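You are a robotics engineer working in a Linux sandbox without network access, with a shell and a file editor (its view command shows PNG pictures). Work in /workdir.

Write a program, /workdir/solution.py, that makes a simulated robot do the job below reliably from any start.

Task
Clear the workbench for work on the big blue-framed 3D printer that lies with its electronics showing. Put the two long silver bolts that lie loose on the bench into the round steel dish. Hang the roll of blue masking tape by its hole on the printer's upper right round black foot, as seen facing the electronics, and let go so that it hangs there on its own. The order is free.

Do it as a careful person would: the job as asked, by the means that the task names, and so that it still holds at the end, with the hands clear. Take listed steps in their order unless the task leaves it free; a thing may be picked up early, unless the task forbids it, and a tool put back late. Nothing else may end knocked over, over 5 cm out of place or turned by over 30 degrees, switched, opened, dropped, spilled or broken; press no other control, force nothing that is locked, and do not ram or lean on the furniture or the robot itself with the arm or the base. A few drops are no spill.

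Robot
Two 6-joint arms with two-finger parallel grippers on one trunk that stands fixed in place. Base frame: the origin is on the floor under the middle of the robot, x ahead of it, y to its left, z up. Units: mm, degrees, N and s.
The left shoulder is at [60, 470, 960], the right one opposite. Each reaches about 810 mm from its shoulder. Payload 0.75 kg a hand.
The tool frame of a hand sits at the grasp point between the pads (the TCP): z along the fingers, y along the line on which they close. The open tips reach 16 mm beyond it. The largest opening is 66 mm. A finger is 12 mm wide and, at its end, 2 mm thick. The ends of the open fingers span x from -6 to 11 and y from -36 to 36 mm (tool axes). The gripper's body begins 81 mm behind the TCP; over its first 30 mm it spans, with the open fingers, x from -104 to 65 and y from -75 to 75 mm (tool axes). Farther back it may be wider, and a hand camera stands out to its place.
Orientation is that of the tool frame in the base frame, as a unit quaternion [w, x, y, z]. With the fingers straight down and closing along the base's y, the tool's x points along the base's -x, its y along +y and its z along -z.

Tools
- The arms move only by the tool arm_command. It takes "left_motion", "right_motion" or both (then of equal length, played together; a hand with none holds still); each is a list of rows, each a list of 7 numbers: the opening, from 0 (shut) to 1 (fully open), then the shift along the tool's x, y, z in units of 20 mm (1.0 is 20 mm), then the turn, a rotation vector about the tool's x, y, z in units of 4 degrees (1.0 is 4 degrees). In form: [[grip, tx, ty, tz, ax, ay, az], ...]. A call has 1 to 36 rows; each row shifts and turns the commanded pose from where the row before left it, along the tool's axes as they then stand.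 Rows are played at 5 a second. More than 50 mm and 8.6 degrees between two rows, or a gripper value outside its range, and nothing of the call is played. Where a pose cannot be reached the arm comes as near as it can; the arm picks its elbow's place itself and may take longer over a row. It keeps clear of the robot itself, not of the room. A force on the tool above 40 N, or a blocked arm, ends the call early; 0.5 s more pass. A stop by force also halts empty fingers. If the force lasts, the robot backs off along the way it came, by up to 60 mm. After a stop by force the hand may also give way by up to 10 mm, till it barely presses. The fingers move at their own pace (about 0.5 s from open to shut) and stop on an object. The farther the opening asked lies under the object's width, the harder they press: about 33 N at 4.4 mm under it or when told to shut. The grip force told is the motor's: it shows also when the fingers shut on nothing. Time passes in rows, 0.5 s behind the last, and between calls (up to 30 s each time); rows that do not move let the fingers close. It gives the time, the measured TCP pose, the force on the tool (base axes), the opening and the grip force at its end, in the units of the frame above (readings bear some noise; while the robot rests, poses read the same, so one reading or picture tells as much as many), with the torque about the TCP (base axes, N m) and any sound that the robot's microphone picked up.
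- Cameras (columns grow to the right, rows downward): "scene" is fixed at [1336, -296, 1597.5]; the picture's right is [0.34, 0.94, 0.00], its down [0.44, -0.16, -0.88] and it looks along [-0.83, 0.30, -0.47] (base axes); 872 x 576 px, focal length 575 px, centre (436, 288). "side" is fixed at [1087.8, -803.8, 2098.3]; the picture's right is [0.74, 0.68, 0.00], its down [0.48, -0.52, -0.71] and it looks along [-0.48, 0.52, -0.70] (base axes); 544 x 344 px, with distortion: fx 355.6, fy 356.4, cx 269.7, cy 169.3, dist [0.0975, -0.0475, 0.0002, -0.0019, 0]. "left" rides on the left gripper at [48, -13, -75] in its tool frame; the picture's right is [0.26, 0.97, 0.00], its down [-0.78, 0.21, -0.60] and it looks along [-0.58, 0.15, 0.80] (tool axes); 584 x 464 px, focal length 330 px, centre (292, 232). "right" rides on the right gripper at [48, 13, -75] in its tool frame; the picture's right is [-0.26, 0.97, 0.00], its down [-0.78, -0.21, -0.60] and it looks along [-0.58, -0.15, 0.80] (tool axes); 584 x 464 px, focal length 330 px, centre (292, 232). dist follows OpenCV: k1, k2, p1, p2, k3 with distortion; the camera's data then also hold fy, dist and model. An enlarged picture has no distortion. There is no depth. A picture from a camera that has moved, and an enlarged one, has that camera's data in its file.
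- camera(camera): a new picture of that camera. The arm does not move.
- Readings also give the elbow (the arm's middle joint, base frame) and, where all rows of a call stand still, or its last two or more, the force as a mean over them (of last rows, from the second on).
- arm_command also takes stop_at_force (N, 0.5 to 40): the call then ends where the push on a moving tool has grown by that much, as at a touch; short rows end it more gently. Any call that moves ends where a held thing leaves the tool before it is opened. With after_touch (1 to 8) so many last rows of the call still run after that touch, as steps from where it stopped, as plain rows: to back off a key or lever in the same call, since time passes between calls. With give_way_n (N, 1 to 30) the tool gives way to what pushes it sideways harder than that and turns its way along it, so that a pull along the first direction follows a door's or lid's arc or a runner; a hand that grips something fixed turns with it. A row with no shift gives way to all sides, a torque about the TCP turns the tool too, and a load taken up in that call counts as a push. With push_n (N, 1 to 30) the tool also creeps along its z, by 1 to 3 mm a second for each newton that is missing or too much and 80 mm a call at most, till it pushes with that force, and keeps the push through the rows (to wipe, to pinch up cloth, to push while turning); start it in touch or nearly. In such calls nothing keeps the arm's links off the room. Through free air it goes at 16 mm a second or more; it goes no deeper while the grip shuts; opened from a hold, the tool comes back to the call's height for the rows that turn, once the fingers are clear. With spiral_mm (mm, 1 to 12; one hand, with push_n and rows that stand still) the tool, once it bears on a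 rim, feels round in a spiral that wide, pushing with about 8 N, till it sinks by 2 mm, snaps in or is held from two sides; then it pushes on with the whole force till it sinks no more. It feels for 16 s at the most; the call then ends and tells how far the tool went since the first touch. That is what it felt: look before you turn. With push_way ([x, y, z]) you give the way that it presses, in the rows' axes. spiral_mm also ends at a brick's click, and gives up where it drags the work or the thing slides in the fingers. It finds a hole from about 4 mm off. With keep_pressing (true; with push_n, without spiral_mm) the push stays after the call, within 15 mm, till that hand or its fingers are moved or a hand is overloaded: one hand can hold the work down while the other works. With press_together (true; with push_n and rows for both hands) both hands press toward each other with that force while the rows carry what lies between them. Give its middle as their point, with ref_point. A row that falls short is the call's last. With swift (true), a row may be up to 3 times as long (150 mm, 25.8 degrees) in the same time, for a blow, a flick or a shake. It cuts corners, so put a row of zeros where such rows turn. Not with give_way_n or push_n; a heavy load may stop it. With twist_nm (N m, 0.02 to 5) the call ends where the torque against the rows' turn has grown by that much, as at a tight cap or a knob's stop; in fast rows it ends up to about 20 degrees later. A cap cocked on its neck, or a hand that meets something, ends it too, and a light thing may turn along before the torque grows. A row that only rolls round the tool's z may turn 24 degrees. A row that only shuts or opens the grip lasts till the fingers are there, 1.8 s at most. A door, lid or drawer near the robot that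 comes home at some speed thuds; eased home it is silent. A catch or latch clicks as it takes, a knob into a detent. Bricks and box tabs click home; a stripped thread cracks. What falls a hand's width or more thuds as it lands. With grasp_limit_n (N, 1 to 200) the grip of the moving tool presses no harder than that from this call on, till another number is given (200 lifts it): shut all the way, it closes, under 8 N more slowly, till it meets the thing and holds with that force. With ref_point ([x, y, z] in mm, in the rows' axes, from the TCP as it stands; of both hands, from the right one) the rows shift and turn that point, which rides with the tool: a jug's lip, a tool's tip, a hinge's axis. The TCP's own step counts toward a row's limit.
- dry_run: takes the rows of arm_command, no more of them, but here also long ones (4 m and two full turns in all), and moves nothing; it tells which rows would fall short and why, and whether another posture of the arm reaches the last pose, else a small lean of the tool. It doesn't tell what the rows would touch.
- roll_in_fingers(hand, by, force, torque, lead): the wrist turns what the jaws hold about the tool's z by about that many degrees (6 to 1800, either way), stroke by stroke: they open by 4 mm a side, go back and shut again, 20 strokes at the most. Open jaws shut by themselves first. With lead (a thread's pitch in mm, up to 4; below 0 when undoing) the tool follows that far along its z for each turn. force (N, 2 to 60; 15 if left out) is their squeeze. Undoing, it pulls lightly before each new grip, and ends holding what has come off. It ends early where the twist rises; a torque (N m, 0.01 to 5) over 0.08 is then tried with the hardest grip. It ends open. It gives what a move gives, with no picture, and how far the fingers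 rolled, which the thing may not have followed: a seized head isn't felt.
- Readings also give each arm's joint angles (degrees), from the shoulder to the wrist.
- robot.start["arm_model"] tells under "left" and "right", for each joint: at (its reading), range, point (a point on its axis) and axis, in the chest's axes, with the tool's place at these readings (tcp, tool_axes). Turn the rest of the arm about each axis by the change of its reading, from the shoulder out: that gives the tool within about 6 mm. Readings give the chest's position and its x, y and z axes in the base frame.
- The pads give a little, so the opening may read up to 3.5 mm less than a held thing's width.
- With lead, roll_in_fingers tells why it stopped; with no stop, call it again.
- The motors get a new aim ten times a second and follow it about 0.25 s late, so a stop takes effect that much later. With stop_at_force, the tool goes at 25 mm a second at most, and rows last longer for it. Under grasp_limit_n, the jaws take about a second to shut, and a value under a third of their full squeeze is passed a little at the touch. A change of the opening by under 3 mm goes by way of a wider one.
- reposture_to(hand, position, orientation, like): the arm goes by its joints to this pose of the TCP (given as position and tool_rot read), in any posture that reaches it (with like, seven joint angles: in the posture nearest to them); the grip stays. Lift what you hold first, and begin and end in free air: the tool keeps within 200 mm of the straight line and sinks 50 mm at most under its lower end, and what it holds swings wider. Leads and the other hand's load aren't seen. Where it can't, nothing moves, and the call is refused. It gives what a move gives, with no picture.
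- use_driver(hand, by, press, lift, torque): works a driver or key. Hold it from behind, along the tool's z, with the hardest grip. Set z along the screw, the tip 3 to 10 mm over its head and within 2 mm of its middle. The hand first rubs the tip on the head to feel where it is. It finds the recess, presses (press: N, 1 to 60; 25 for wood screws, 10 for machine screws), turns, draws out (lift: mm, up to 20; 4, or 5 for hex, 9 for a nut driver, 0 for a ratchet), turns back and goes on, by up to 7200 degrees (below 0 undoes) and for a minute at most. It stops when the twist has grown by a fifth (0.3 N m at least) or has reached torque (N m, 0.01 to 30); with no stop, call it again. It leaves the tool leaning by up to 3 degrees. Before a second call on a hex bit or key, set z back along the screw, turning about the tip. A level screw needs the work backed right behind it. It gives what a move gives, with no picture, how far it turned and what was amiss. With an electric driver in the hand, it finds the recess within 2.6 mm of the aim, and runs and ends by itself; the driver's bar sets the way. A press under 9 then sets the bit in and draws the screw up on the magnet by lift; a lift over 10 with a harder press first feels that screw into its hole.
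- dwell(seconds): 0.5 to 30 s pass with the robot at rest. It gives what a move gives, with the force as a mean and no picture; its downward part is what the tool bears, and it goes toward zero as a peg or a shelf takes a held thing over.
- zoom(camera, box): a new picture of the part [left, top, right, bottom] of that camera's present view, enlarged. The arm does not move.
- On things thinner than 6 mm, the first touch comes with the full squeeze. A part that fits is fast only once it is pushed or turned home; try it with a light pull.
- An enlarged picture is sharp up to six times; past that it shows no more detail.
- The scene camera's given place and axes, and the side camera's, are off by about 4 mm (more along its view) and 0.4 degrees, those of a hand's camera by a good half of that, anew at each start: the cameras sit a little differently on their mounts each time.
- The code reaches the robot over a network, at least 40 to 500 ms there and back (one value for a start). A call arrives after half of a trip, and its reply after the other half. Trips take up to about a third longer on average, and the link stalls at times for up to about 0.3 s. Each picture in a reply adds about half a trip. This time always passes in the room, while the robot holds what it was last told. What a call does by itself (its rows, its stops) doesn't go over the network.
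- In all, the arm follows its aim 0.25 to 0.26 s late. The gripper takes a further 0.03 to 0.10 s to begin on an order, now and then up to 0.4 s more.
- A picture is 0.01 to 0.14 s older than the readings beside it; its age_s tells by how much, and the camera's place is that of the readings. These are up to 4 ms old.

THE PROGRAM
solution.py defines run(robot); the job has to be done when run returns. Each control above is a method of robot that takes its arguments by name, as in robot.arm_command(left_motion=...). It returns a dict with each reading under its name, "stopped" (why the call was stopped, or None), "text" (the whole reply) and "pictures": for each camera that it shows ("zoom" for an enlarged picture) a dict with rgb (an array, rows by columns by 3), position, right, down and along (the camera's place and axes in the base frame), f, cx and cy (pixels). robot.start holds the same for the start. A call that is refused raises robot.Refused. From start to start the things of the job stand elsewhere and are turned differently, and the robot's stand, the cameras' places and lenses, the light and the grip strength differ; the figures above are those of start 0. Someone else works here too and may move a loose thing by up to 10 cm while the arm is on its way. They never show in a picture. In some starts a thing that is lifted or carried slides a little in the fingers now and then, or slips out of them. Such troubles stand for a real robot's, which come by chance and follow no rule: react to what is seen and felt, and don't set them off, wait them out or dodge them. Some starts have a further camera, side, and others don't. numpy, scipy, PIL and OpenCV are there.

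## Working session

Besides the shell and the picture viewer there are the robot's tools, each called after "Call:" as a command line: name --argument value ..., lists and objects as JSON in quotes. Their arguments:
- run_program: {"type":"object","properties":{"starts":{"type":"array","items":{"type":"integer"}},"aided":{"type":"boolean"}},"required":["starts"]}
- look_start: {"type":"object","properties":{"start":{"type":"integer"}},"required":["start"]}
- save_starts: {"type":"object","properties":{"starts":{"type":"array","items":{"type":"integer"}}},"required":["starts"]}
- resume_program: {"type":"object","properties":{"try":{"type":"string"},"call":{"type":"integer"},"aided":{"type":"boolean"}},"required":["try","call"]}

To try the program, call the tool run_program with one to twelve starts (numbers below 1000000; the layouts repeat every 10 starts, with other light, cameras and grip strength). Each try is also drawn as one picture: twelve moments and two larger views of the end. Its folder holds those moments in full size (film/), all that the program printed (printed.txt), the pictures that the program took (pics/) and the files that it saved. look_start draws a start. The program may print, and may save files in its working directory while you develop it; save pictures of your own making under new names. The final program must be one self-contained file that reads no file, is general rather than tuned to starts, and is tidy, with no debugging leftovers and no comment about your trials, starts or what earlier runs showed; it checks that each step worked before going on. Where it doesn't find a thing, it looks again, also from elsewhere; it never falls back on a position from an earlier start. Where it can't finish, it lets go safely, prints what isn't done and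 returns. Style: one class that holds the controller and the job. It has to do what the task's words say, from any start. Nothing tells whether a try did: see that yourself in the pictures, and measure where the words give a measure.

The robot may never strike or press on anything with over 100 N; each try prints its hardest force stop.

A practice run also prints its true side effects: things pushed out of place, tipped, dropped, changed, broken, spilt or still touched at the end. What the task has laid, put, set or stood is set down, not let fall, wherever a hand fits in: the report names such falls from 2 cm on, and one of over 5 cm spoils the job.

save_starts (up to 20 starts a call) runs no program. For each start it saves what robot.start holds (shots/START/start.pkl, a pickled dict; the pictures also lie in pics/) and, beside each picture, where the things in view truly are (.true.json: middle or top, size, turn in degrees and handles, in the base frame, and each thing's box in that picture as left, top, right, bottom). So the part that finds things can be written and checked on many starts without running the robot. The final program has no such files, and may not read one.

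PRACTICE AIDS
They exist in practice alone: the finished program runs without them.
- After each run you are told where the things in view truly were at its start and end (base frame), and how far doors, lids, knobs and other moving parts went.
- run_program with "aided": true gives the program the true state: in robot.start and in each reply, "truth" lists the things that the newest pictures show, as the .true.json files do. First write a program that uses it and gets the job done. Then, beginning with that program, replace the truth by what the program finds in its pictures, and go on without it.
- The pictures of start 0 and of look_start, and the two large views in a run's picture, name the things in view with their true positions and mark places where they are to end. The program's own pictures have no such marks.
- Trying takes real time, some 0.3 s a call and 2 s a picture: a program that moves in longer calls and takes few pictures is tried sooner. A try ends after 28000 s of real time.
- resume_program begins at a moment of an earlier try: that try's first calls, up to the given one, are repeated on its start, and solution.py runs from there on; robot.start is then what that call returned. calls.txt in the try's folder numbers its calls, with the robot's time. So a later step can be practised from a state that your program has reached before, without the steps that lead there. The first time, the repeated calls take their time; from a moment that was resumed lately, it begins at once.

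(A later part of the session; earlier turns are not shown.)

View /workdir/pics/scenes0.png

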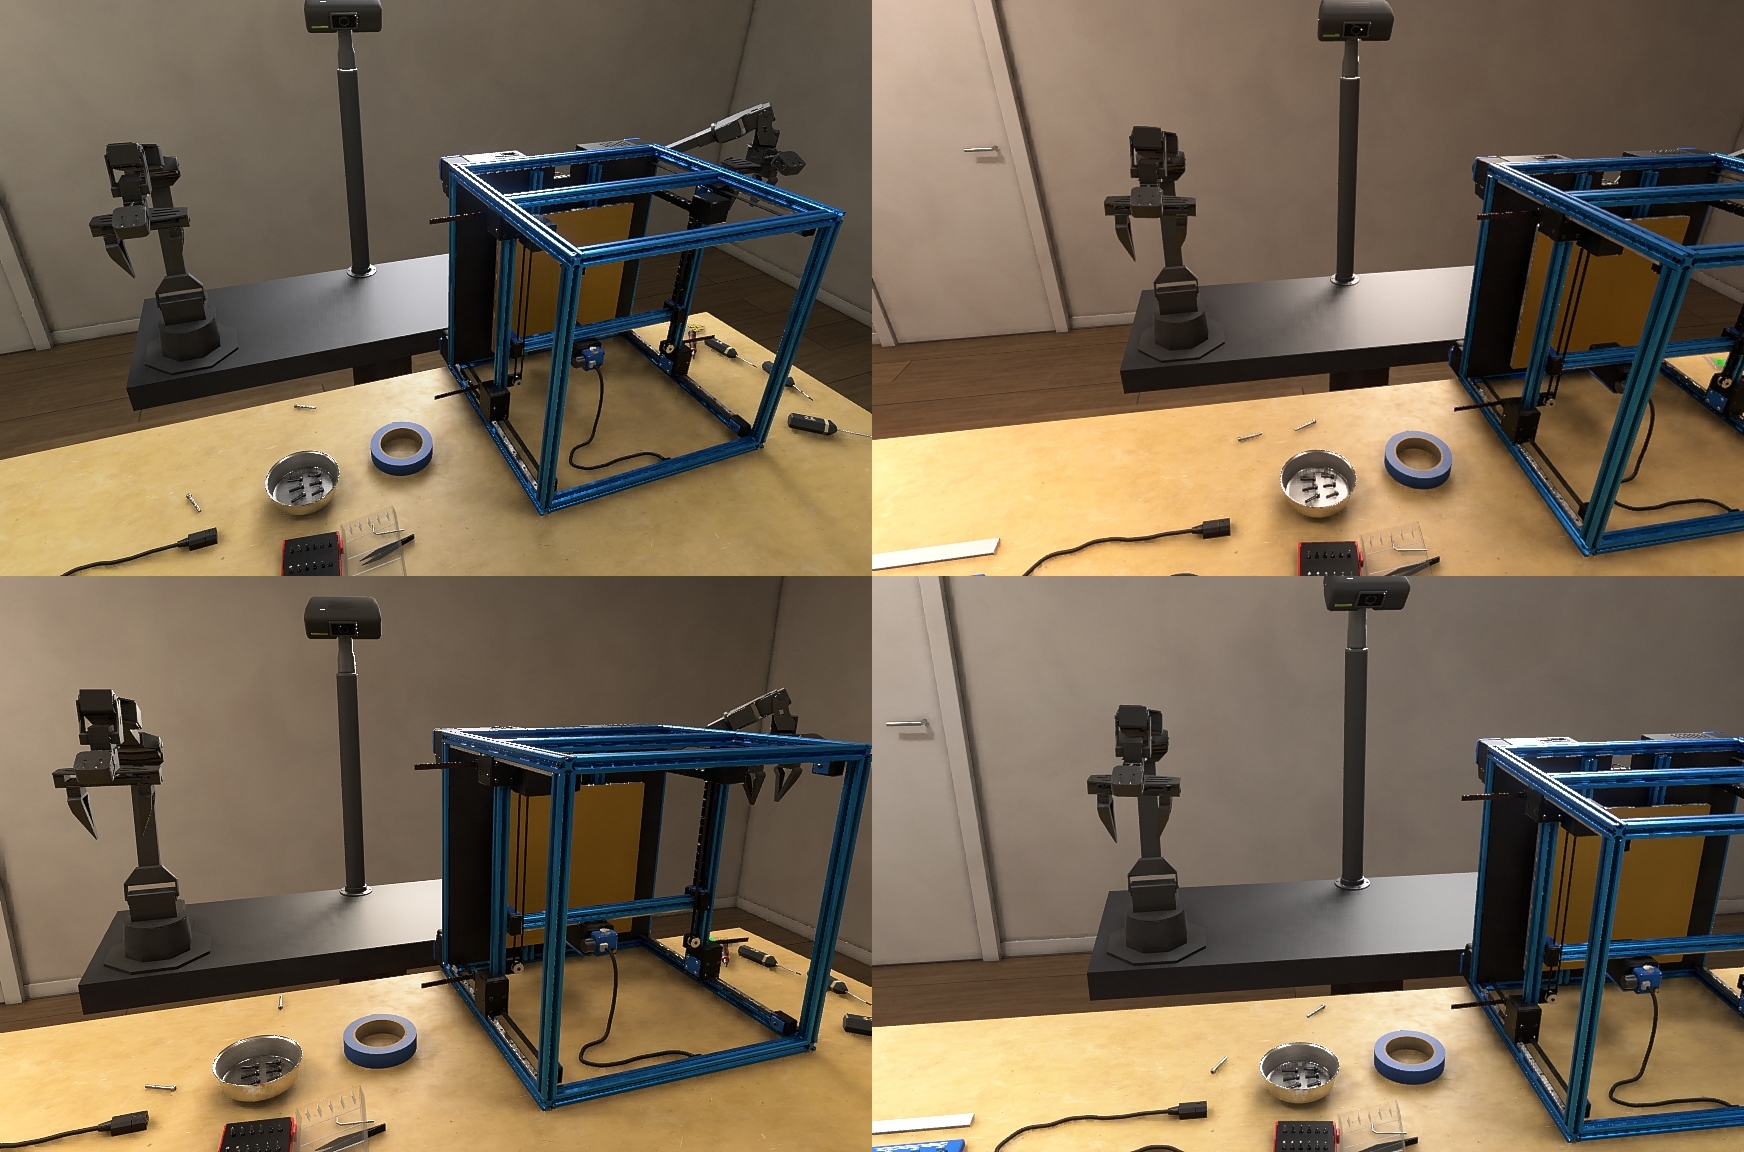

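View /workdir/pics/scenes1.png

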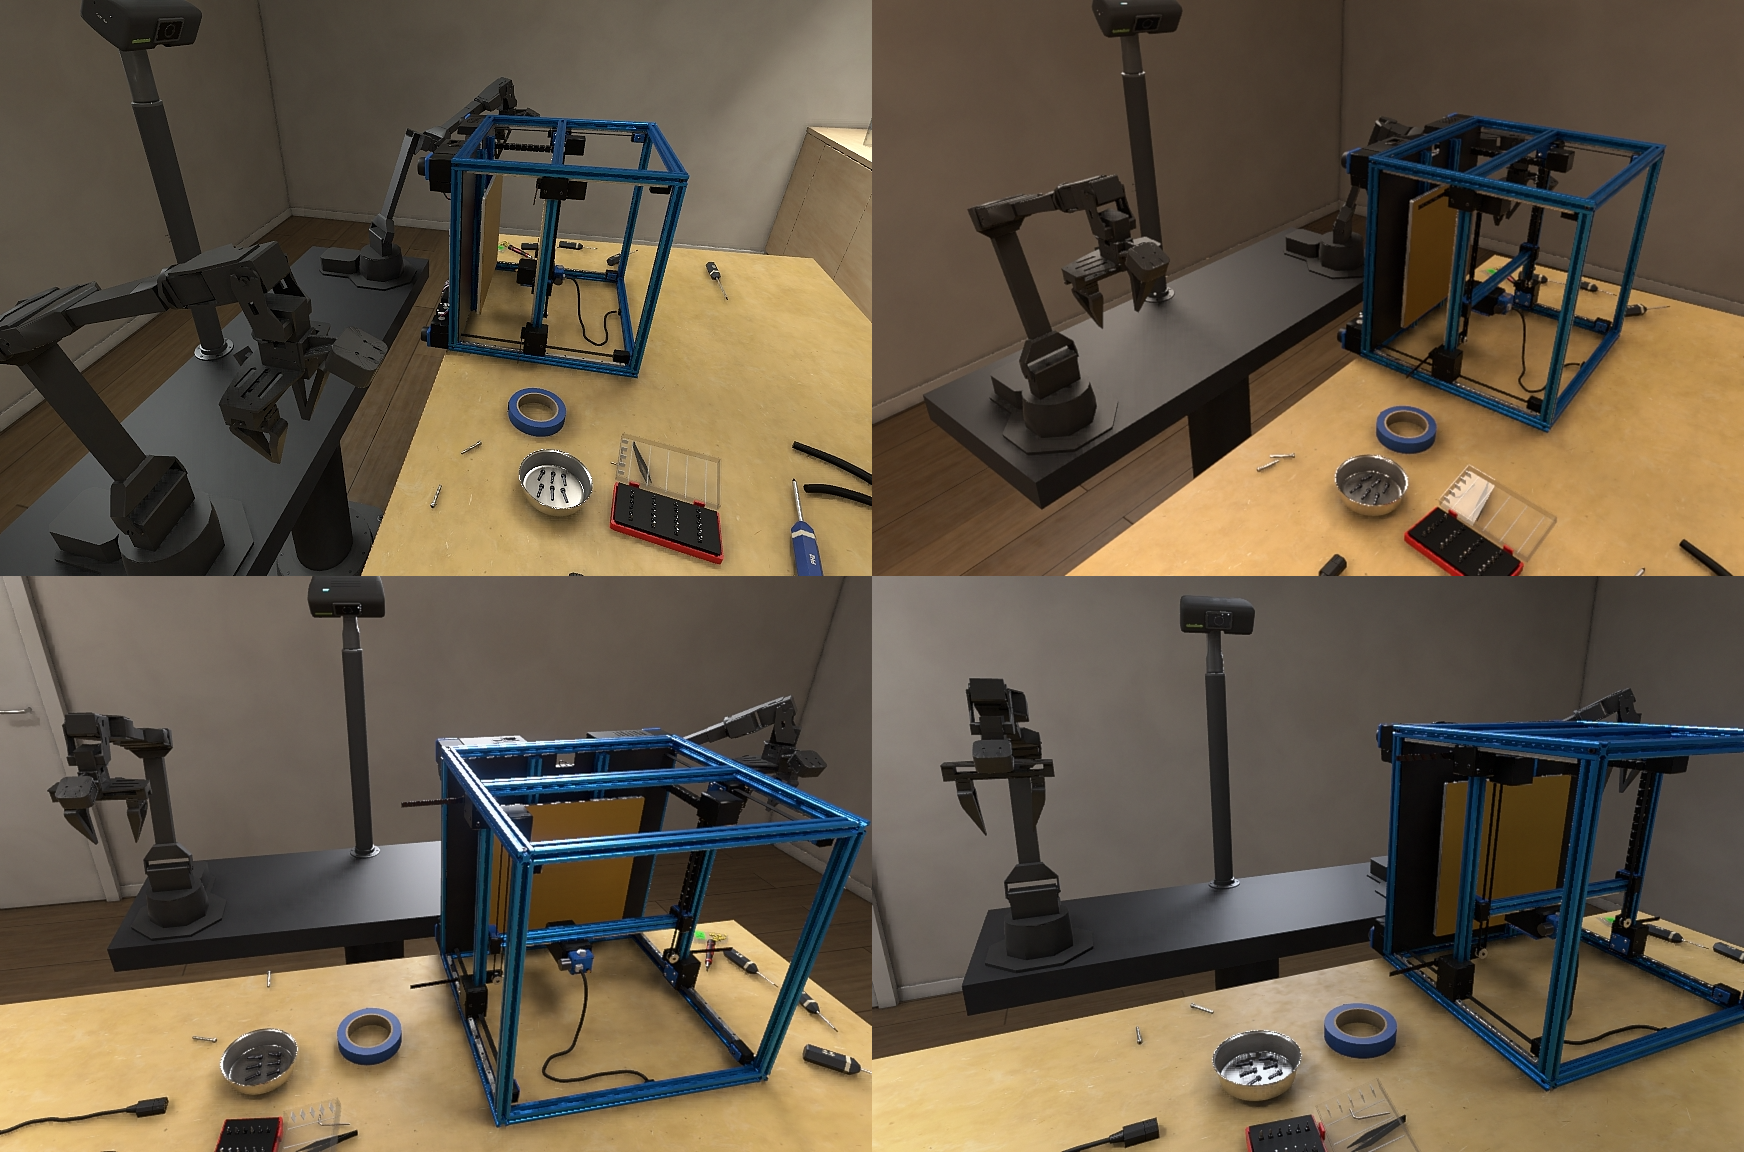

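View /workdir/pics/scenes2.png

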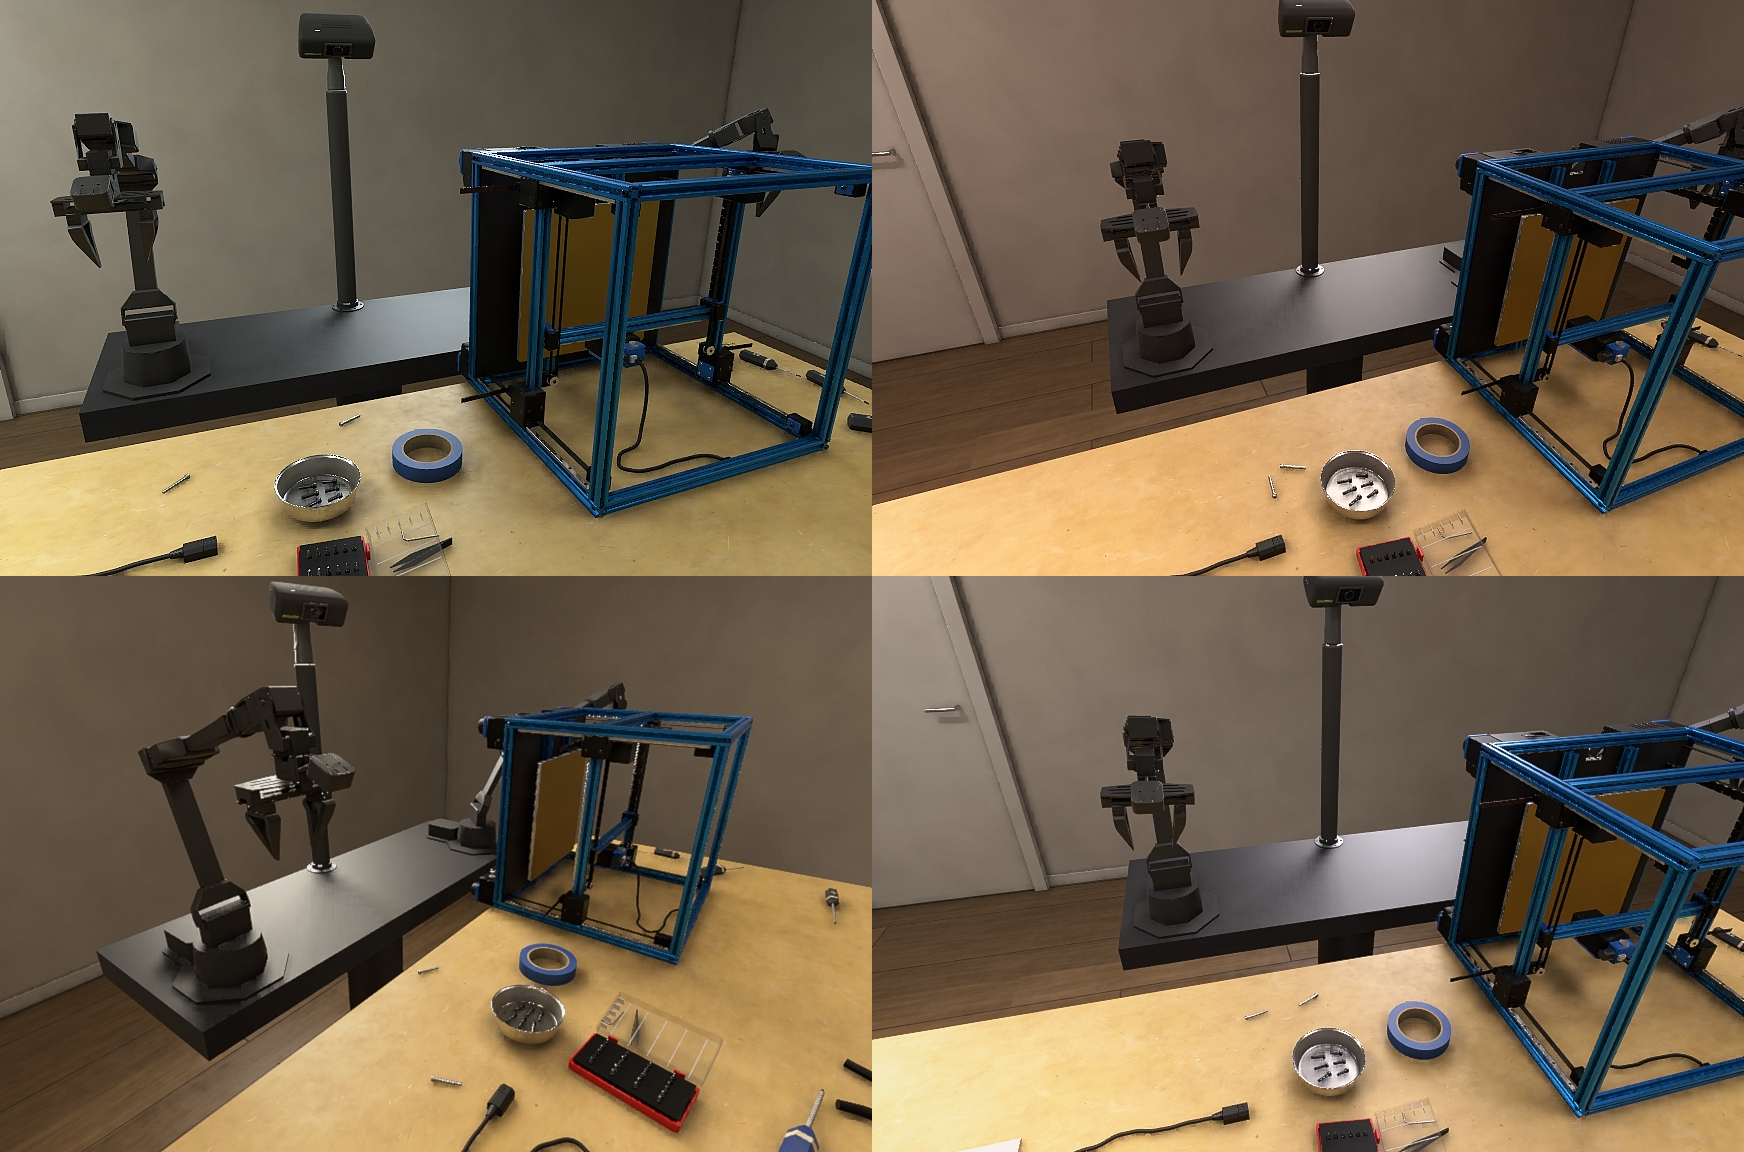

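Call:
look_start --start 19

```text
t: 0.0
left_position: [369.8, 786.9, 1152.5]
left_tool_rot: [-0.004, 0.003, 1.0, -0.005]
left_wrist_force: [2.5, 2.2, 2.1]
left_torque: [-0.01, 0.05, 0.0]
left_grip_width: 66.0
left_grip_force: 0.0
left_joint angles: [-45.7, 26.1, 0.0, 34.0, 0.0, 120.7, -46.0]
left_elbow: [190.2, 604.3, 1204.7]
right_position: [300.6, -470.3, 1158.2]
right_tool_rot: [-0.003, -0.001, 1.0, 0.0]
right_wrist_force: [0.5, -0.2, -0.1]
right_torque: [-0.02, 0.0, 0.04]
right_grip_width: 66.1
right_grip_force: 0.0
right_joint angles: [-0.1, -19.2, 0.0, 90.8, -0.1, 108.9, -0.2]
right_elbow: [18.3, -471.6, 1262.4]
chest position: [0.1, -0.2, 960.1]
chest axes: [[1.0, 0.0, 0.0], [0.0, 1.0, 0.0], [0.0, 0.0, 1.0]]
pictures: runs/002_start19/pics/000_scene.png, runs/002_start19/pics/000_right.png, runs/002_start19/pics/000_left.png, runs/002_start19/pics/000_side.png
```

View /workdir/runs/002_start19/pics/000_scene.png

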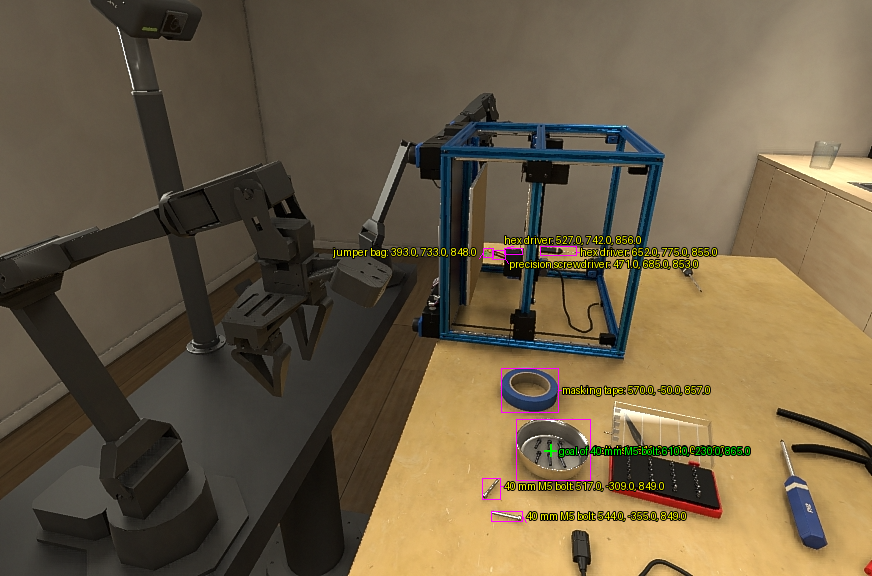

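```bash
mkdir -p /workdir/dev; cd /workdir/dev; cat > kin.py <<'E'
import numpy as np
from scipy.spatial.transform import Rotation as Rot
SH=np.array([60.,-470,960])
def fk(q,sh=SH):
    # q: j1,j2,j4,j5,j6,j7 (deg), right arm
    q=np.radians(q)
    R=Rot.from_rotvec([0,0,q[0]]).as_matrix()
    R=R@Rot.from_rotvec([0,q[1],0]).as_matrix()
    e=sh+R@np.array([59.55,0,300.0])
    R=R@Rot.from_rotvec([0,q[2]-np.pi/2,0]).as_matrix()
    w=e+R@np.array([300.,0,0])
    R=R@Rot.from_rotvec([q[3],0,0]).as_matrix()@Rot.from_rotvec([0,q[4],0]).as_matrix()@Rot.from_rotvec([q[5],0,0]).as_matrix()
    T=R@np.array([[0,0,1],[0,1,0],[-1,0,0.]])
    return w+R[:,0]*199.7,T,e,w
if __name__=='__main__':
    print(fk([-0.03,-19.25,90.72,0.07,108.9,-0.03]))
    print(fk([45.71,26.1,34.19,0.05,120.52,45.65],np.array([60,470,960.])))
E
python3 kin.py
```

```text
(array([ 300.47096877, -469.89508484, 1158.50442788]), array([[-9.99979076e-01, -3.88256694e-04, -6.45729165e-03],
       [-3.95750248e-04,  9.99999250e-01,  1.15924222e-03],
       [ 6.45683672e-03,  1.16177344e-03, -9.99978480e-01]]), array([  17.31331344, -469.9776493 , 1262.85978404]), array([ 301.76048991, -470.12658551, 1358.20013024]))
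(array([ 369.37459631,  787.35363516, 1152.2129874 ]), array([[-0.99994464, -0.00153492, -0.01040975],
       [-0.00143505,  0.99995294, -0.00959442],
       [ 0.01042399, -0.00957895, -0.99989979]]), array([ 189.50443707,  602.75447327, 1203.20989516]), array([ 371.45342376,  789.2696417 , 1351.89297487]))
```

```bash
cd /workdir; cat > dev/base.py <<'E'
import numpy as np, cv2, pickle, time
from scipy.spatial.transform import Rotation as Rot
np.set_printoptions(precision=1,suppress=True,linewidth=200)
def unit(v):
    v=np.asarray(v,float); return v/np.linalg.norm(v)
def qmat(q): return Rot.from_quat([q[1],q[2],q[3],q[0]]).as_matrix()
def frame(z,x):
    z=unit(z); x=np.asarray(x,float); x=unit(x-z*(x@z)); return np.column_stack([x,np.cross(z,x),z])
class Arm:
    def __init__(s,robot,hand='right'):
        s.r=robot; s.h=hand; s.take(robot.start); s.cp=s.p.copy(); s.cR=s.R.copy(); s.g=1.0; s.n=0; s.log=[]
    def take(s,o):
        s.o=o; s.p=np.array(o[s.h+'_position']); s.R=qmat(o[s.h+'_tool_rot'])
    def rows(s,p,R,step=30,turn=6,g=None,p0=None,R0=None):
        p0=s.cp if p0 is None else p0; R0=s.cR if R0 is None else R0
        rv=Rot.from_matrix(R0.T@R).as_rotvec()
        n=max(1,int(np.ceil(max(np.linalg.norm(p-p0)/step,np.degrees(np.linalg.norm(rv))/turn))))
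        out=[];Rk=R0
        for k in range(n):
            out.append([s.g if g is None else g,*(Rk.T@(p-p0)/n/20),*(np.degrees(rv)/n/4)])
            Rk=Rk@Rot.from_rotvec(rv/n).as_matrix()
        return [[float(v) for v in r] for r in out]
    def cmd(s,rows,tag='',**kw):
        o=s.r.arm_command(**{s.h+'_motion':rows},**kw); s.take(o); s.show(tag); return o
    def show(s,tag):
        o=s.o
        print(tag,'t',o['t'],'p',s.p,'p-cmd',s.p-s.cp,'rot',np.degrees(Rot.from_matrix(s.R@s.cR.T).as_rotvec()),'F',o[s.h+'_wrist_force'],'w',o[s.h+'_grip_width'],o[s.h+'_grip_force'],'q',o[s.h+'_joint angles'],o['stopped'],list(o.get('pictures',{})))
    def go(s,p,R=None,tag='',step=30,turn=6,**kw):
        p=np.array(p,float); R=s.cR if R is None else R
        rows=s.rows(p,R,step,turn); s.cp=p; s.cR=R
        for i in range(0,len(rows),36): o=s.cmd(rows[i:i+36],tag,**kw)
        return o
    def keep(s,o,name):
        pickle.dump(o,open(f'{s.n:02d}_{name}.pkl','wb')); s.n+=1
    def pic(s,cam=None,name=''):
        o=s.r.camera(camera=cam or s.h); s.keep(o,(cam or s.h)+name); return o
    def zoom(s,cam,P,half,name=''):
        c=s.r.start['pictures'][cam]; d=np.array(P)-c['position']; z=d@c['along']
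        u=c['cx']+c['f']*(d@c['right'])/z; v=c['cy']+c['f']*(d@c['down'])/z; h=c['f']*half/z
        o=s.r.zoom(camera=cam,box=[int(u-h*1.5),int(v-h),int(u+h*1.5),int(v+h)]); s.keep(o,'zoom'+cam+name); return o
E
cat dev/base.py > solution.py; cat >> solution.py <<'E'
def run(robot):
    a=Arm(robot)
    o=a.zoom('scene',[300,130,1280],60); print(o['text']); print({k:(v if k!='rgb' else v.shape) for k,v in o['pictures']['zoom'].items()})
    a.zoom('scene',[570,-50,860],80)
    for i in range(3): o=a.cmd([[1,0,0,0,0,0,0]]*2,'still')
    print(o['text']); print(o.keys())
    a.go(a.cp+[50,0,0],tag='x+50')
    for i in range(3): o=a.cmd([[1,0,0,0,0,0,0]]*2,'still')
    a.go(a.cp+[50,100,0],tag='more')
    for i in range(3): o=a.cmd([[1,0,0,0,0,0,0]]*2,'still')
    a.pic()
    R=frame([0.3,1,0.0],[0,0,-1])
    a.go([230,-150,1250],frame([0.6,0.8,-0.5],[0,0,-1]),'a')
    a.go([210,-30,1260],frame([0.4,1,-0.3],[0,0,-1]),'b')
    a.pic()
    a.go([180,60,1260],frame([0.5,1,-0.1],[-1,0,-0.5]),'c')
    a.pic()
    o=robot.dry_run(right_motion=[[1,0,0,20,0,0,0]]); print(o)
E
```

```text
(no output)
```

Call:
run_program --starts '[19]' --aided true

```text
start 19: the program ran to its end; ended at 26 s after 20 calls; force stops 0; side effects: none; picture: runs/003_start19/film.png
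truly, at the start (base frame, mm): 40 mm M5 bolt middle [544.0, -355.0, 849.0], turned 175.0 degrees; bolt dish middle [610.0, -230.0, 866.0], turned -90.0 degrees; 40 mm M5 bolt middle [517.0, -309.0, 849.0], turned 65.0 degrees; masking tape middle [570.0, -50.0, 857.0], turned -90.0 degrees; jumper bag middle [393.0, 733.0, 848.0], turned -90.0 degrees; belt end middle [519.0, 635.0, 909.0], turned to 0.0 degrees (shut 0.0, open 85.0); precision screwdriver middle [471.0, 685.0, 853.0], turned -39.0 degrees; hex driver middle [527.0, 742.0, 856.0], turned 10.0 degrees; hex driver middle [652.0, 775.0, 855.0], turned -4.0 degrees
truly, at the end (base frame, mm): 40 mm M5 bolt middle [544.0, -355.0, 849.0], turned 175.0 degrees; bolt dish middle [610.0, -230.0, 866.0], turned -90.0 degrees; 40 mm M5 bolt middle [517.0, -309.0, 849.0], turned 65.0 degrees; masking tape middle [570.0, -50.0, 857.0], turned -90.0 degrees; rubber foot middle [288.0, 141.0, 1281.0], turned -90.0 degrees; supply screw guard middle [334.0, 284.0, 1114.0], turned -90.0 degrees; jumper bag middle [393.0, 733.0, 848.0], turned -90.0 degrees; belt end middle [519.0, 635.0, 909.0], turned to 0.0 degrees (shut 0.0, open 85.0); precision screwdriver middle [471.0, 685.0, 853.0], turned -39.0 degrees; hex driver middle [527.0, 742.0, 856.0], turned 10.0 degrees; belt end middle [519.0, 72.0, 1267.0], turned to -0.0 degrees (shut 0.0, open 85.0); terminal cover middle [335.0, 428.0, 1156.0], turned -90.0 degrees; motor fuse middle [338.0, 386.0, 1156.0], turned -180.0 degrees; stepper driver middle [334.0, 396.0, 1139.0], turned -90.0 degrees; hex driver middle [652.0, 775.0, 855.0], turned -4.0 degrees; wireless antenna middle [323.0, 343.0, 1028.0], turned to 0.0 degrees (shut 0.0, open 90.0)
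truly, parts that move: belt end turns from 0 (shut) to 85 (open) degrees: 0 at the start, 0 to 0 on the way, 0 at the end; belt end turns from 0 (shut) to 85 (open) degrees: 0 at the start, 0 to 0 on the way, 0 at the end; belt end turns from 0 (shut) to 85 (open) degrees: -0 at the start, -0 to -0 on the way, -0 at the end; wireless antenna turns from 0 (shut) to 90 (open) degrees: 0 at the start, 0 to 0 on the way, 0 at the end
osture reaches the last pose from here)', 'truth': [{'name': '40 mm M5 bolt', 'centre': [544.0, -355.0, 849.0], 'size': [45.0, 8.0, 7.0], 'yaw': 175.0, 'tilt': 0, 'foot_top_z': [845.0, 852.0]}, {'name': 'bolt dish', 'centre': [610.0, -230.0, 866.0], 'size': [120.0, 117.0, 42.0], 'yaw': -90.0, 'tilt': 0, 'foot_top_z': [845.0, 887.0]}, {'name': '40 mm M5 bolt', 'centre': [517.0, -309.0, 849.0], 'size': [45.0, 8.0, 7.0], 'yaw': 65.0, 'tilt': 0, 'foot_top_z': [845.0, 852.0]}, {'name': 'masking tape', 'centre': [570.0, -50.0, 857.0], 'size': [112.0, 112.0, 25.0], 'yaw': -90.0, 'tilt': 0, 'foot_top_z': [845.0, 870.0]}, {'name': 'rubber foot', 'centre': [288.0, 141.0, 1281.0], 'size': [38.0, 38.0, 17.0], 'yaw': -90.0, 'tilt': 90, 'foot_top_z': [1262.0, 1301.0]}, {'name': 'supply screw guard', 'centre': [334.0, 284.0, 1114.0], 'size': [89.0, 12.0, 11.0], 'yaw': -90.0, 'tilt': 90, 'foot_top_z': [1108.0, 1120.0]}, {'name': 'jumper bag', 'centre': [393.0, 733.0, 848.0], 'size': [102.0, 72.0, 6.0], 'yaw': -90.0, 'tilt': 0, 'foot_top_z': [845.0, 851.0]}, {'name': 'belt end', 'centre': [519.0, 635.0, 909.0], 'moves': 'turns', 'axis': [0.0, 0.0, 1.0], 'pivot': [520.0, 580.0, 912.0], 'now': 0.0, 'shut_open': [0.0, 85.0]}, {'name': 'precision screwdriver', 'centre': [471.0, 685.0, 853.0], 'size': [115.0, 19.0, 16.0], 'yaw': -39.0, 'tilt': 0, 'foot_top_z': [845.0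, 861.0]}, {'name': 'hex driver', 'centre': [527.0, 742.0, 856.0], 'size': [128.0, 25.0, 21.0], 'yaw': 10.0, 'tilt': 0, 'foot_top_z': [845.0, 866.0]}, {'name': 'belt end', 'centre': [519.0, 72.0, 1267.0], 'moves': 'turns', 'axis': [0.0, 0.0, 1.0], 'pivot': [520.0, 119.0, 1267.0], 'now': -0.0, 'shut_open': [0.0, 85.0]}, {'name': 'motor fuse', 'centre': [338.0, 386.0, 1156.0], 'size': [11.0, 4.0, 14.0], 'yaw': -180.0, 'tilt': 90, 'foot_top_z': [1151.0, 1162.0]}, {'name': 'stepper driver', 'centre': [334.0, 396.0, 1139.0], 'size': [19.0, 14.0, 20.0], 'yaw': -90.0, 'tilt': 90, 'foot_top_z': [1132.0, 1146.0]}, {'name': 'hex driver', 'centre': [652.0, 775.0, 855.0], 'size': [128.0, 24.0, 21.0], 'yaw': -4.0, 'tilt': 0, 'foot_top_z': [845.0, 866.0]}, {'name': 'wireless antenna', 'centre': [323.0, 343.0, 1028.0], 'handles': [[323.0, 343.0, 1043.0]], 'moves': 'turns', 'axis': [0.0, -1.0, 0.0], 'pivot': [323.0, 343.0, 988.0], 'now': 0.0, 'shut_open': [0.0, 90.0]}, {'name': 'stepper driver', 'centre': [334.0, 396.0, 1123.0], 'size': [19.0, 14.0, 20.0], 'yaw': -90.0, 'tilt': 90, 'foot_top_z': [1116.0, 1130.0]}], 'pictures': {}}
```

```bash
cd /workdir/runs/003_start19; ls . pics; cut -c1-330 printed.txt | head -70; cat calls.txt | head -5 | cut -c1-200
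```

```text
.:
00_zoomscene.pkl
01_zoomscene.pkl
02_right.pkl
03_right.pkl
04_right.pkl
calls.txt
film
film.png
pics
printed.txt
solution.py

pics:
000_left.json
000_left.png
000_right.json
000_right.png
000_scene.json
000_scene.png
000_side.json
000_side.png
001_zoom.json
001_zoom.png
002_zoom.json
002_zoom.png
016_right.json
016_right.png
020_right.json
020_right.png
023_right.json
023_right.png
10.26 times; it has an f, cx and cy of its own
{'position': array([ 543. , -878.3, 1464.7]), 'right': array([1. , 0.2, 0. ]), 'down': array([ 0.1, -0.4, -0.9]), 'along': array([-0.2,  0.9, -0.4]), 'f': 4913.1, 'cx': 615.5, 'cy': 1631.9, 'age_s': 0.098, 'rgb': (576, 872, 3)}
still t 2.2 p [ 300.5 -470.4 1158.2] p-cmd [-0.1 -0.1  0. ] rot [0. 0. 0.] F [-0.4, 1.2, -0.3] w 66.1 0.1 q [-0.1, -19.2, 0.0, 90.7, 0.0, 108.9, -0.2] None []
still t 3.5 p [ 300.5 -470.4 1158.2] p-cmd [-0.1 -0.1  0. ] rot [-0.   0.1 -0. ] F [-0.4, -0.4, -1.5] w 66.1 0.1 q [-0.1, -19.2, 0.0, 90.7, 0.0, 109.0, -0.2] None []
still t 4.8 p [ 300.5 -470.4 1158.2] p-cmd [-0.1 -0.1  0. ] rot [-0.   0.1 -0. ] F [-0.8, 0.4, -1.2] w 66.1 0.0 q [-0.1, -19.2, 0.0, 90.7, 0.0, 109.0, -0.2] None []
t: 4.8
left_position: [369.1, 786.5, 1153.5]
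left_tool_rot: [-0.004, 0.003, 1.0, -0.006]
left_wrist_force: [-9.9, -10.8, -12.2]
left_mean force: [-10.03, -10.69, -12.4]
left_torque: [0.26, -0.18, 0.04]
left_grip_width: 66.0
left_grip_force: 0.1
left_joint angles: [-45.7, 26.1, 0.0, 33.9, 0.1, 120.9, -46.0]
left_elbow: [190.2, 604.3, 1204.7]
right_position: [300.5, -470.4, 1158.2]
right_tool_rot: [-0.004, -0.001, 1.0, 0.0]
right_wrist_force: [-0.8, 0.4, -1.2]
right_mean force: [-0.49, 0.97, -1.29]
right_torque: [-0.03, -0.24, -0.08]
right_grip_width: 66.1
right_grip_force: 0.0
right_joint angles: [-0.1, -19.2, 0.0, 90.7, 0.0, 109.0, -0.2]
right_elbow: [18.3, -471.6, 1262.4]
right joints allow a turn about the tool's z of: [170.0, -170.0]
chest position: [0.1, -0.2, 960.1]
chest axes: [[1.0, 0.0, 0.0], [0.0, 1.0, 0.0], [0.0, 0.0, 1.0]]
dict_keys(['stopped', 'text', 't', 'left_position', 'left_tool_rot', 'left_wrist_force', 'left_mean force', 'left_torque', 'left_grip_width', 'left_grip_force', 'left_joint angles', 'left_elbow', 'right_position', 'right_tool_rot', 'right_wrist_force', 'right_mean force', 'right_torque', 'right_grip_width', 'right_grip_force', '
x+50 t 6.1 p [ 347.4 -469.8 1155.1] p-cmd [-3.2  0.5 -3.1] rot [-0.   0.8  0. ] F [-12.1, -0.5, -11.5] w 66.1 0.0 q [0.0, -10.4, 0.0, 83.1, 0.0, 108.3, -0.2] None []
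still t 7.3 p [ 348.5 -469.9 1155.4] p-cmd [-2.1  0.4 -2.8] rot [-0.   0.6  0.1] F [-11.1, -0.8, -10.0] w 66.1 0.0 q [0.1, -10.2, 0.0, 82.8, 0.0, 108.3, -0.2] None []
still t 8.6 p [ 348.7 -469.9 1155.7] p-cmd [-1.9  0.4 -2.5] rot [-0.   0.6  0.1] F [-10.2, -0.7, -9.0] w 66.1 0.0 q [0.1, -10.2, 0.0, 82.8, 0.0, 108.3, -0.2] None []
still t 9.9 p [ 348.9 -469.9 1155.9] p-cmd [-1.7  0.4 -2.3] rot [-0.   0.5  0.1] F [-9.0, -0.4, -6.6] w 66.1 0.0 q [0.1, -10.2, 0.0, 82.7, 0.0, 108.3, -0.2] None []
more t 11.7 p [ 400.7 -371.6 1156.4] p-cmd [ 0.1 -1.3 -1.8] rot [-0.2  0.2  0. ] F [-15.6, -5.1, -14.7] w 66.1 0.0 q [16.2, 2.7, 0.0, 68.0, -0.1, 110.0, 15.9] None []
still t 12.9 p [ 400.4 -370.7 1156.4] p-cmd [-0.2 -0.4 -1.8] rot [-0.2  0.2  0.1] F [-11.3, -3.3, -10.1] w 66.1 0.0 q [16.3, 2.7, 0.0, 67.9, -0.1, 110.0, 16.1] None []
still t 14.2 p [ 400.5 -370.6 1156.6] p-cmd [-0.1 -0.3 -1.6] rot [-0.2  0.1  0.1] F [-10.7, -3.7, -8.6] w 66.1 0.0 q [16.3, 2.8, 0.0, 67.8, -0.1, 110.0, 16.1] None []
still t 15.5 p [ 400.6 -370.5 1156.7] p-cmd [ 0.  -0.2 -1.5] rot [-0.2  0.1  0.1] F [-10.2, -4.9, -7.6] w 66.1 0.2 q [16.3, 2.8, 0.0, 67.8, -0.1, 110.0, 16.1] None []
a t 19.7 p [ 229.7 -146.1 1244.3] p-cmd [-0.3  3.9 -5.7] rot [-1.4  0.3 -0.2] F [3.1, 9.8, 10.8] w 66.1 0.1 q [71.2, -29.0, 0.0, 102.2, -22.3, 48.2, 23.5] None []
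b t 21.6 p [ 210.7  -32.4 1251.2] p-cmd [ 0.7 -2.4 -8.8] rot [-1.6 -0.1 -0.4] F [-3.0, -11.9, -9.7] w 66.1 0.0 q [73.4, -15.8, 0.0, 97.2, -12.7, 26.2, 12.5] None []
c t 25.2 p [ 178.2   60.6 1252.1] p-cmd [-1.8  0.6 -7.9] rot [-1.2 -0.4  0.1] F [1.4, -15.7, -6.5] w 66.1 0.1 q [85.2, -1.0, 0.0, 88.7, -68.8, 23.3, 127.5] None []
{'stopped': None, 'text': 'right hand would fall short: row 1 (row 1: the arm is stretched; short by 219.0 mm and 0.0 degrees; no clear posture reaches the last pose from here)', 'right hand would fall short': 'row 1 (row 1: the arm is stretched; short by 219.0 mm and 0.0 degrees; no clear posture reaches the last pose from here
1 0.2 s zoom
2 0.8 s zoom
3 2.2 s arm_command
4 3.5 s arm_command
5 4.8 s arm_command
```

```bash
cd /workdir; cat > dev/mont.py <<'E'
import sys,cv2,numpy as np
def mont(ims,cols=2,w=584,h=None,out='/workdir/pics/m.png',labels=None):
    r=[]
    h=h or int(max(w*i.shape[0]/i.shape[1] for i in ims))
    for k,i in enumerate(ims):
        s=min(w/i.shape[1],h/i.shape[0]); j=cv2.resize(i,None,fx=s,fy=s,interpolation=cv2.INTER_AREA if s<1 else cv2.INTER_CUBIC)[:h,:w]
        c=np.zeros((h,w,3),np.uint8); c[:j.shape[0],:j.shape[1]]=j
        if labels: cv2.putText(c,str(labels[k]),(3,14),0,0.45,(0,255,0),1)
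        r.append(c)
    while len(r)%cols: r.append(np.zeros((h,w,3),np.uint8))
    cv2.imwrite(out,np.vstack([np.hstack(r[i:i+cols]) for i in range(0,len(r),cols)]))
if __name__=='__main__':
    cols=int(sys.argv[1]); w=int(sys.argv[2]); fs=sys.argv[3:]
    mont([cv2.imread(f) for f in fs],cols,w,labels=['/'.join(f.split('/')[-3:]).replace('/pics','') for f in fs])
E
cd runs/003_start19/pics; python3 /workdir/dev/mont.py 2 584 001_zoom.png 002_zoom.png 020_right.png 023_right.png
```

```text
(no output)
```

View /workdir/pics/m.png

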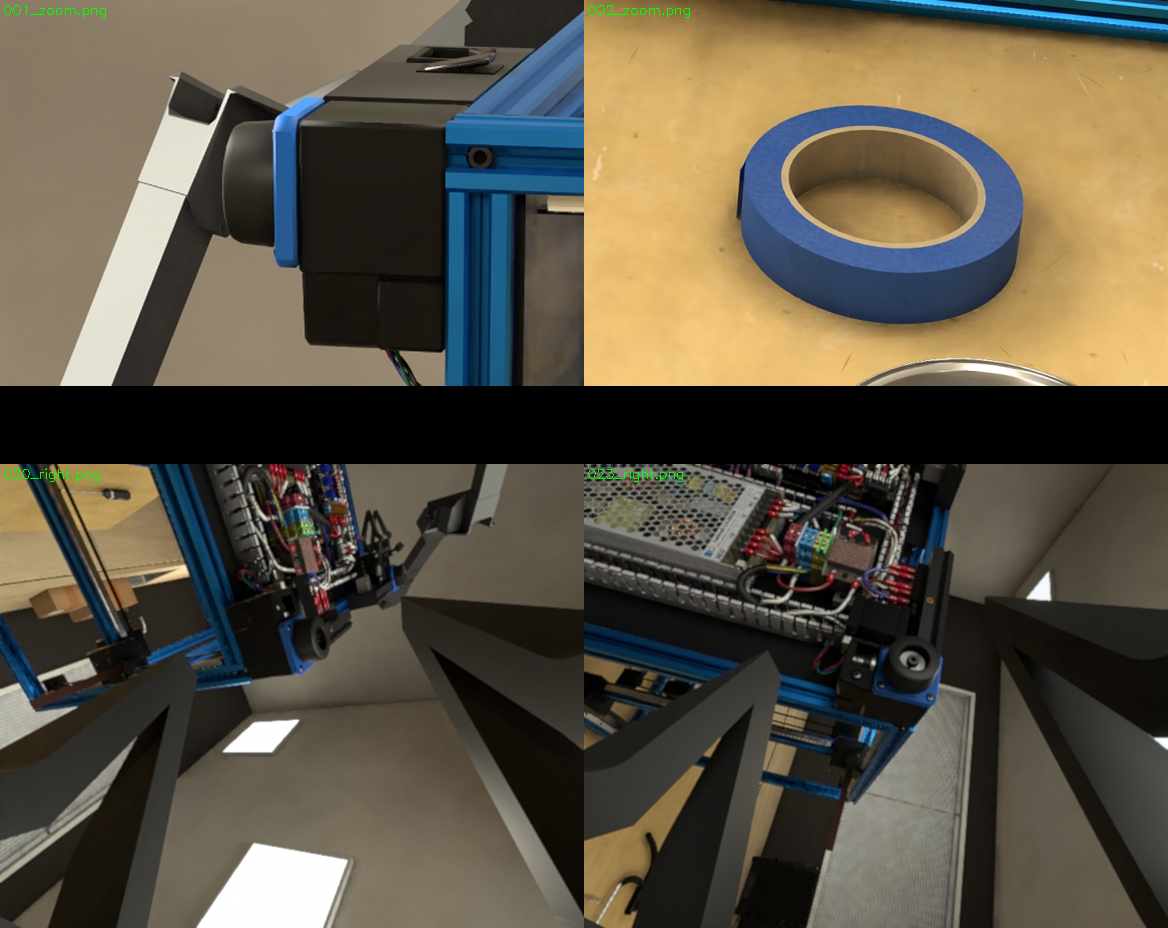

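```bash
cd /workdir; cat dev/base.py > solution.py; cat >> solution.py <<'E'
def run(robot):
    a=Arm(robot)
    c=robot.start['pictures']['scene']
    P=np.array([420,-250,1080.]); v=unit(P-c['position'])
    R=frame(np.cross([1,0,0],v)*-1 if np.cross([1,0,0],v)[2]>0 else np.cross([1,0,0],v),[-1,0,0]); 
    y=v; z=unit(np.array([0,0,-1.])-y*(-y[2])); R=np.column_stack([np.cross(y,z),y,z])
    a.go(P,R,'side'); a.cmd([[1,0,0,0,0,0,0]]*3)
    a.zoom('scene',P-R[:,2]*70,110,'side')
    R2=R@Rot.from_rotvec([0,0,np.pi/2]).as_matrix()
    a.go(P,R2,'front'); a.cmd([[1,0,0,0,0,0,0]]*3)
    a.zoom('scene',P-R[:,2]*70,110,'front')
    a.g=0.3; a.cmd([[.3,0,0,0,0,0,0]]*3)
    a.zoom('scene',P-R[:,2]*30,60,'front'); a.pic()
    a.g=0.0; a.cmd([[0,0,0,0,0,0,0]]*3)
    a.pic()
    a.go(P,R,'side')
    a.zoom('scene',P-R[:,2]*30,60,'side')
E
```

```text
(no output)
```

Call:
run_program --starts '[19]'

```text
start 19: the program ran to its end; ended at 20 s after 13 calls; force stops 0; side effects: none; picture: runs/004_start19/film.png
truly, at the start (base frame, mm): 40 mm M5 bolt middle [544.0, -355.0, 849.0], turned 175.0 degrees; bolt dish middle [610.0, -230.0, 866.0], turned -90.0 degrees; 40 mm M5 bolt middle [517.0, -309.0, 849.0], turned 65.0 degrees; masking tape middle [570.0, -50.0, 857.0], turned -90.0 degrees; jumper bag middle [393.0, 733.0, 848.0], turned -90.0 degrees; belt end middle [519.0, 635.0, 909.0], turned to 0.0 degrees (shut 0.0, open 85.0); precision screwdriver middle [471.0, 685.0, 853.0], turned -39.0 degrees; hex driver middle [527.0, 742.0, 856.0], turned 10.0 degrees; hex driver middle [652.0, 775.0, 855.0], turned -4.0 degrees
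truly, at the end (base frame, mm): 40 mm M5 bolt middle [544.0, -355.0, 849.0], turned 175.0 degrees; bolt dish middle [610.0, -230.0, 866.0], turned -90.0 degrees; 40 mm M5 bolt middle [517.0, -309.0, 849.0], turned 65.0 degrees; masking tape middle [570.0, -50.0, 857.0], turned -90.0 degrees; 20 mm M5 bolt middle [588.0, -243.0, 863.0], turned -102.0 degrees; 16 mm M5 bolt middle [588.0, -210.0, 863.0], turned -110.0 degrees; 20 mm M5 bolt middle [609.0, -243.0, 863.0], turned -86.0 degrees; 16 mm M5 bolt middle [608.0, -211.0, 863.0], turned -94.0 degrees; 20 mm M5 bolt middle [629.0, -242.0, 863.0], turned -70.0 degrees; 16 mm M5 bolt middle [627.0, -211.0, 863.0], turned -78.0 degrees; jumper bag middle [393.0, 733.0, 848.0], turned -90.0 degrees; belt end middle [519.0, 635.0, 909.0], turned to 0.0 degrees (shut 0.0, open 85.0); precision screwdriver middle [471.0, 685.0, 853.0], turned -39.0 degrees; hex driver middle [527.0, 742.0, 856.0], turned 10.0 degrees; mains connector middle [650.0, -390.0, 853.0], turned 0.0 degrees; belt end middle [519.0, 75.0, 913.0], turned to -0.0 degrees (shut 0.0, open 85.0)
truly, parts that move: belt end turns from 0 (shut) to 85 (open) degrees: 0 at the start, 0 to 0 on the way, 0 at the end; belt end turns from 0 (shut) to 85 (open) degrees: 0 at the start, 0 to 0 on the way, 0 at the end; belt end turns from 0 (shut) to 85 (open) degrees: -0 at the start, -0 to -0 on the way, -0 at the end
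side t 2.5 p [ 421.4 -251.  1079. ] p-cmd [ 1.4 -1.  -1. ] rot [-0.3  0.4 -0.1] F [-14.8, -14.9, -9.2] w 66.1 0.0 q [43.1, 22.9, 0.0, 60.0, -28.1, 112.5, 24.6] None []
 t 4.0 p [ 422.3 -249.9 1079.1] p-cmd [ 2.3  0.1 -0.9] rot [-0.6  0.3 -0.1] F [-13.6, -12.8, -8.2] w 66.1 0.0 q [43.2, 23.4, 0.0, 59.3, -28.5, 112.9, 24.5] None []
front t 8.7 p [ 421.4 -248.3 1075. ] p-cmd [ 1.4  1.7 -5. ] rot [-0.7  0.6  0.4] F [2.1, 1.6, 1.2] w 66.1 0.1 q [43.4, 23.4, 0.0, 60.2, -28.3, 112.3, 114.5] None []
 t 10.2 p [ 421.4 -248.3 1075. ] p-cmd [ 1.4  1.7 -5. ] rot [-0.7  0.5  0.2] F [1.4, 0.9, 0.3] w 66.1 0.1 q [43.5, 23.4, 0.0, 60.2, -28.3, 112.3, 114.7] None []
 t 12.4 p [ 421.5 -248.1 1074.8] p-cmd [ 1.5  1.9 -5.2] rot [-0.6  0.5  0.2] F [8.4, 8.5, 6.1] w 19.4 0.0 q [43.5, 23.4, 0.0, 60.2, -28.3, 112.2, 114.7] None []
 t 15.3 p [ 420.9 -248.4 1074.7] p-cmd [ 0.9  1.6 -5.3] rot [-0.9  0.5  0.2] F [8.1, 7.9, 6.2] w 0.0 20.7 q [43.5, 23.4, 0.0, 60.3, -28.3, 112.4, 114.8] None []
side t 19.7 p [ 420.9 -248.7 1074.6] p-cmd [ 0.9  1.3 -5.4] rot [-1.   0.2 -0.2] F [8.4, 8.1, 5.1] w 0.0 20.5 q [43.5, 23.4, 0.0, 60.4, -28.5, 112.4, 25.2] None []
```

```bash
cd /workdir/runs/004_start19; cat > /workdir/dev/ov.py <<'E'
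import sys,pickle,glob,cv2,numpy as np
sys.path.insert(0,'/workdir/dev')
from base import *; from mont import mont
def proj(c,P):
    d=np.asarray(P,float)-c['position']; z=d@c['along']
    return np.stack([c['cx']+c['f']*(d@c['right'])/z,c['cy']+c['f']*(d@c['down'])/z],-1)
E
python3 - <<'E'
import sys; sys.path.insert(0,'/workdir/dev')
from ov import *
ims=[]
poses=[([422.3,-249.9,1079.1],0),([421.4,-248.3,1075],1),([421.5,-248.1,1074.8],1),([420.9,-248.7,1074.6],0)]
fs=sorted(glob.glob('*zoom*.pkl'))
for f,(p,k) in zip(fs,poses):
    o=pickle.load(open(f,'rb')); c=o['pictures']['zoom']
    P=np.array([420,-250,1080.]); y=unit(P-c['position']); z=unit(np.array([0,0,-1.])-y*(-y[2])); R=np.column_stack([np.cross(y,z),y,z])
    im=(255*(c['rgb']/255.)**0.6).astype(np.uint8)[...,::-1].copy()
    for a in range(-100,101,20):
        for b in range(-160,21,20):
            u=proj(c,np.array(p)+R[:,0]*a+R[:,2]*b); cv2.circle(im,tuple(int(t) for t in u),4 if a==0 and b==0 else 1,(0,0,255),-1)
    ims.append(im)
print(o.keys())
mont(ims,2,720)
E
```

```text
dict_keys(['stopped', 'text', '7.48 times; it has an f, cx and cy of its own', 'pictures'])
```

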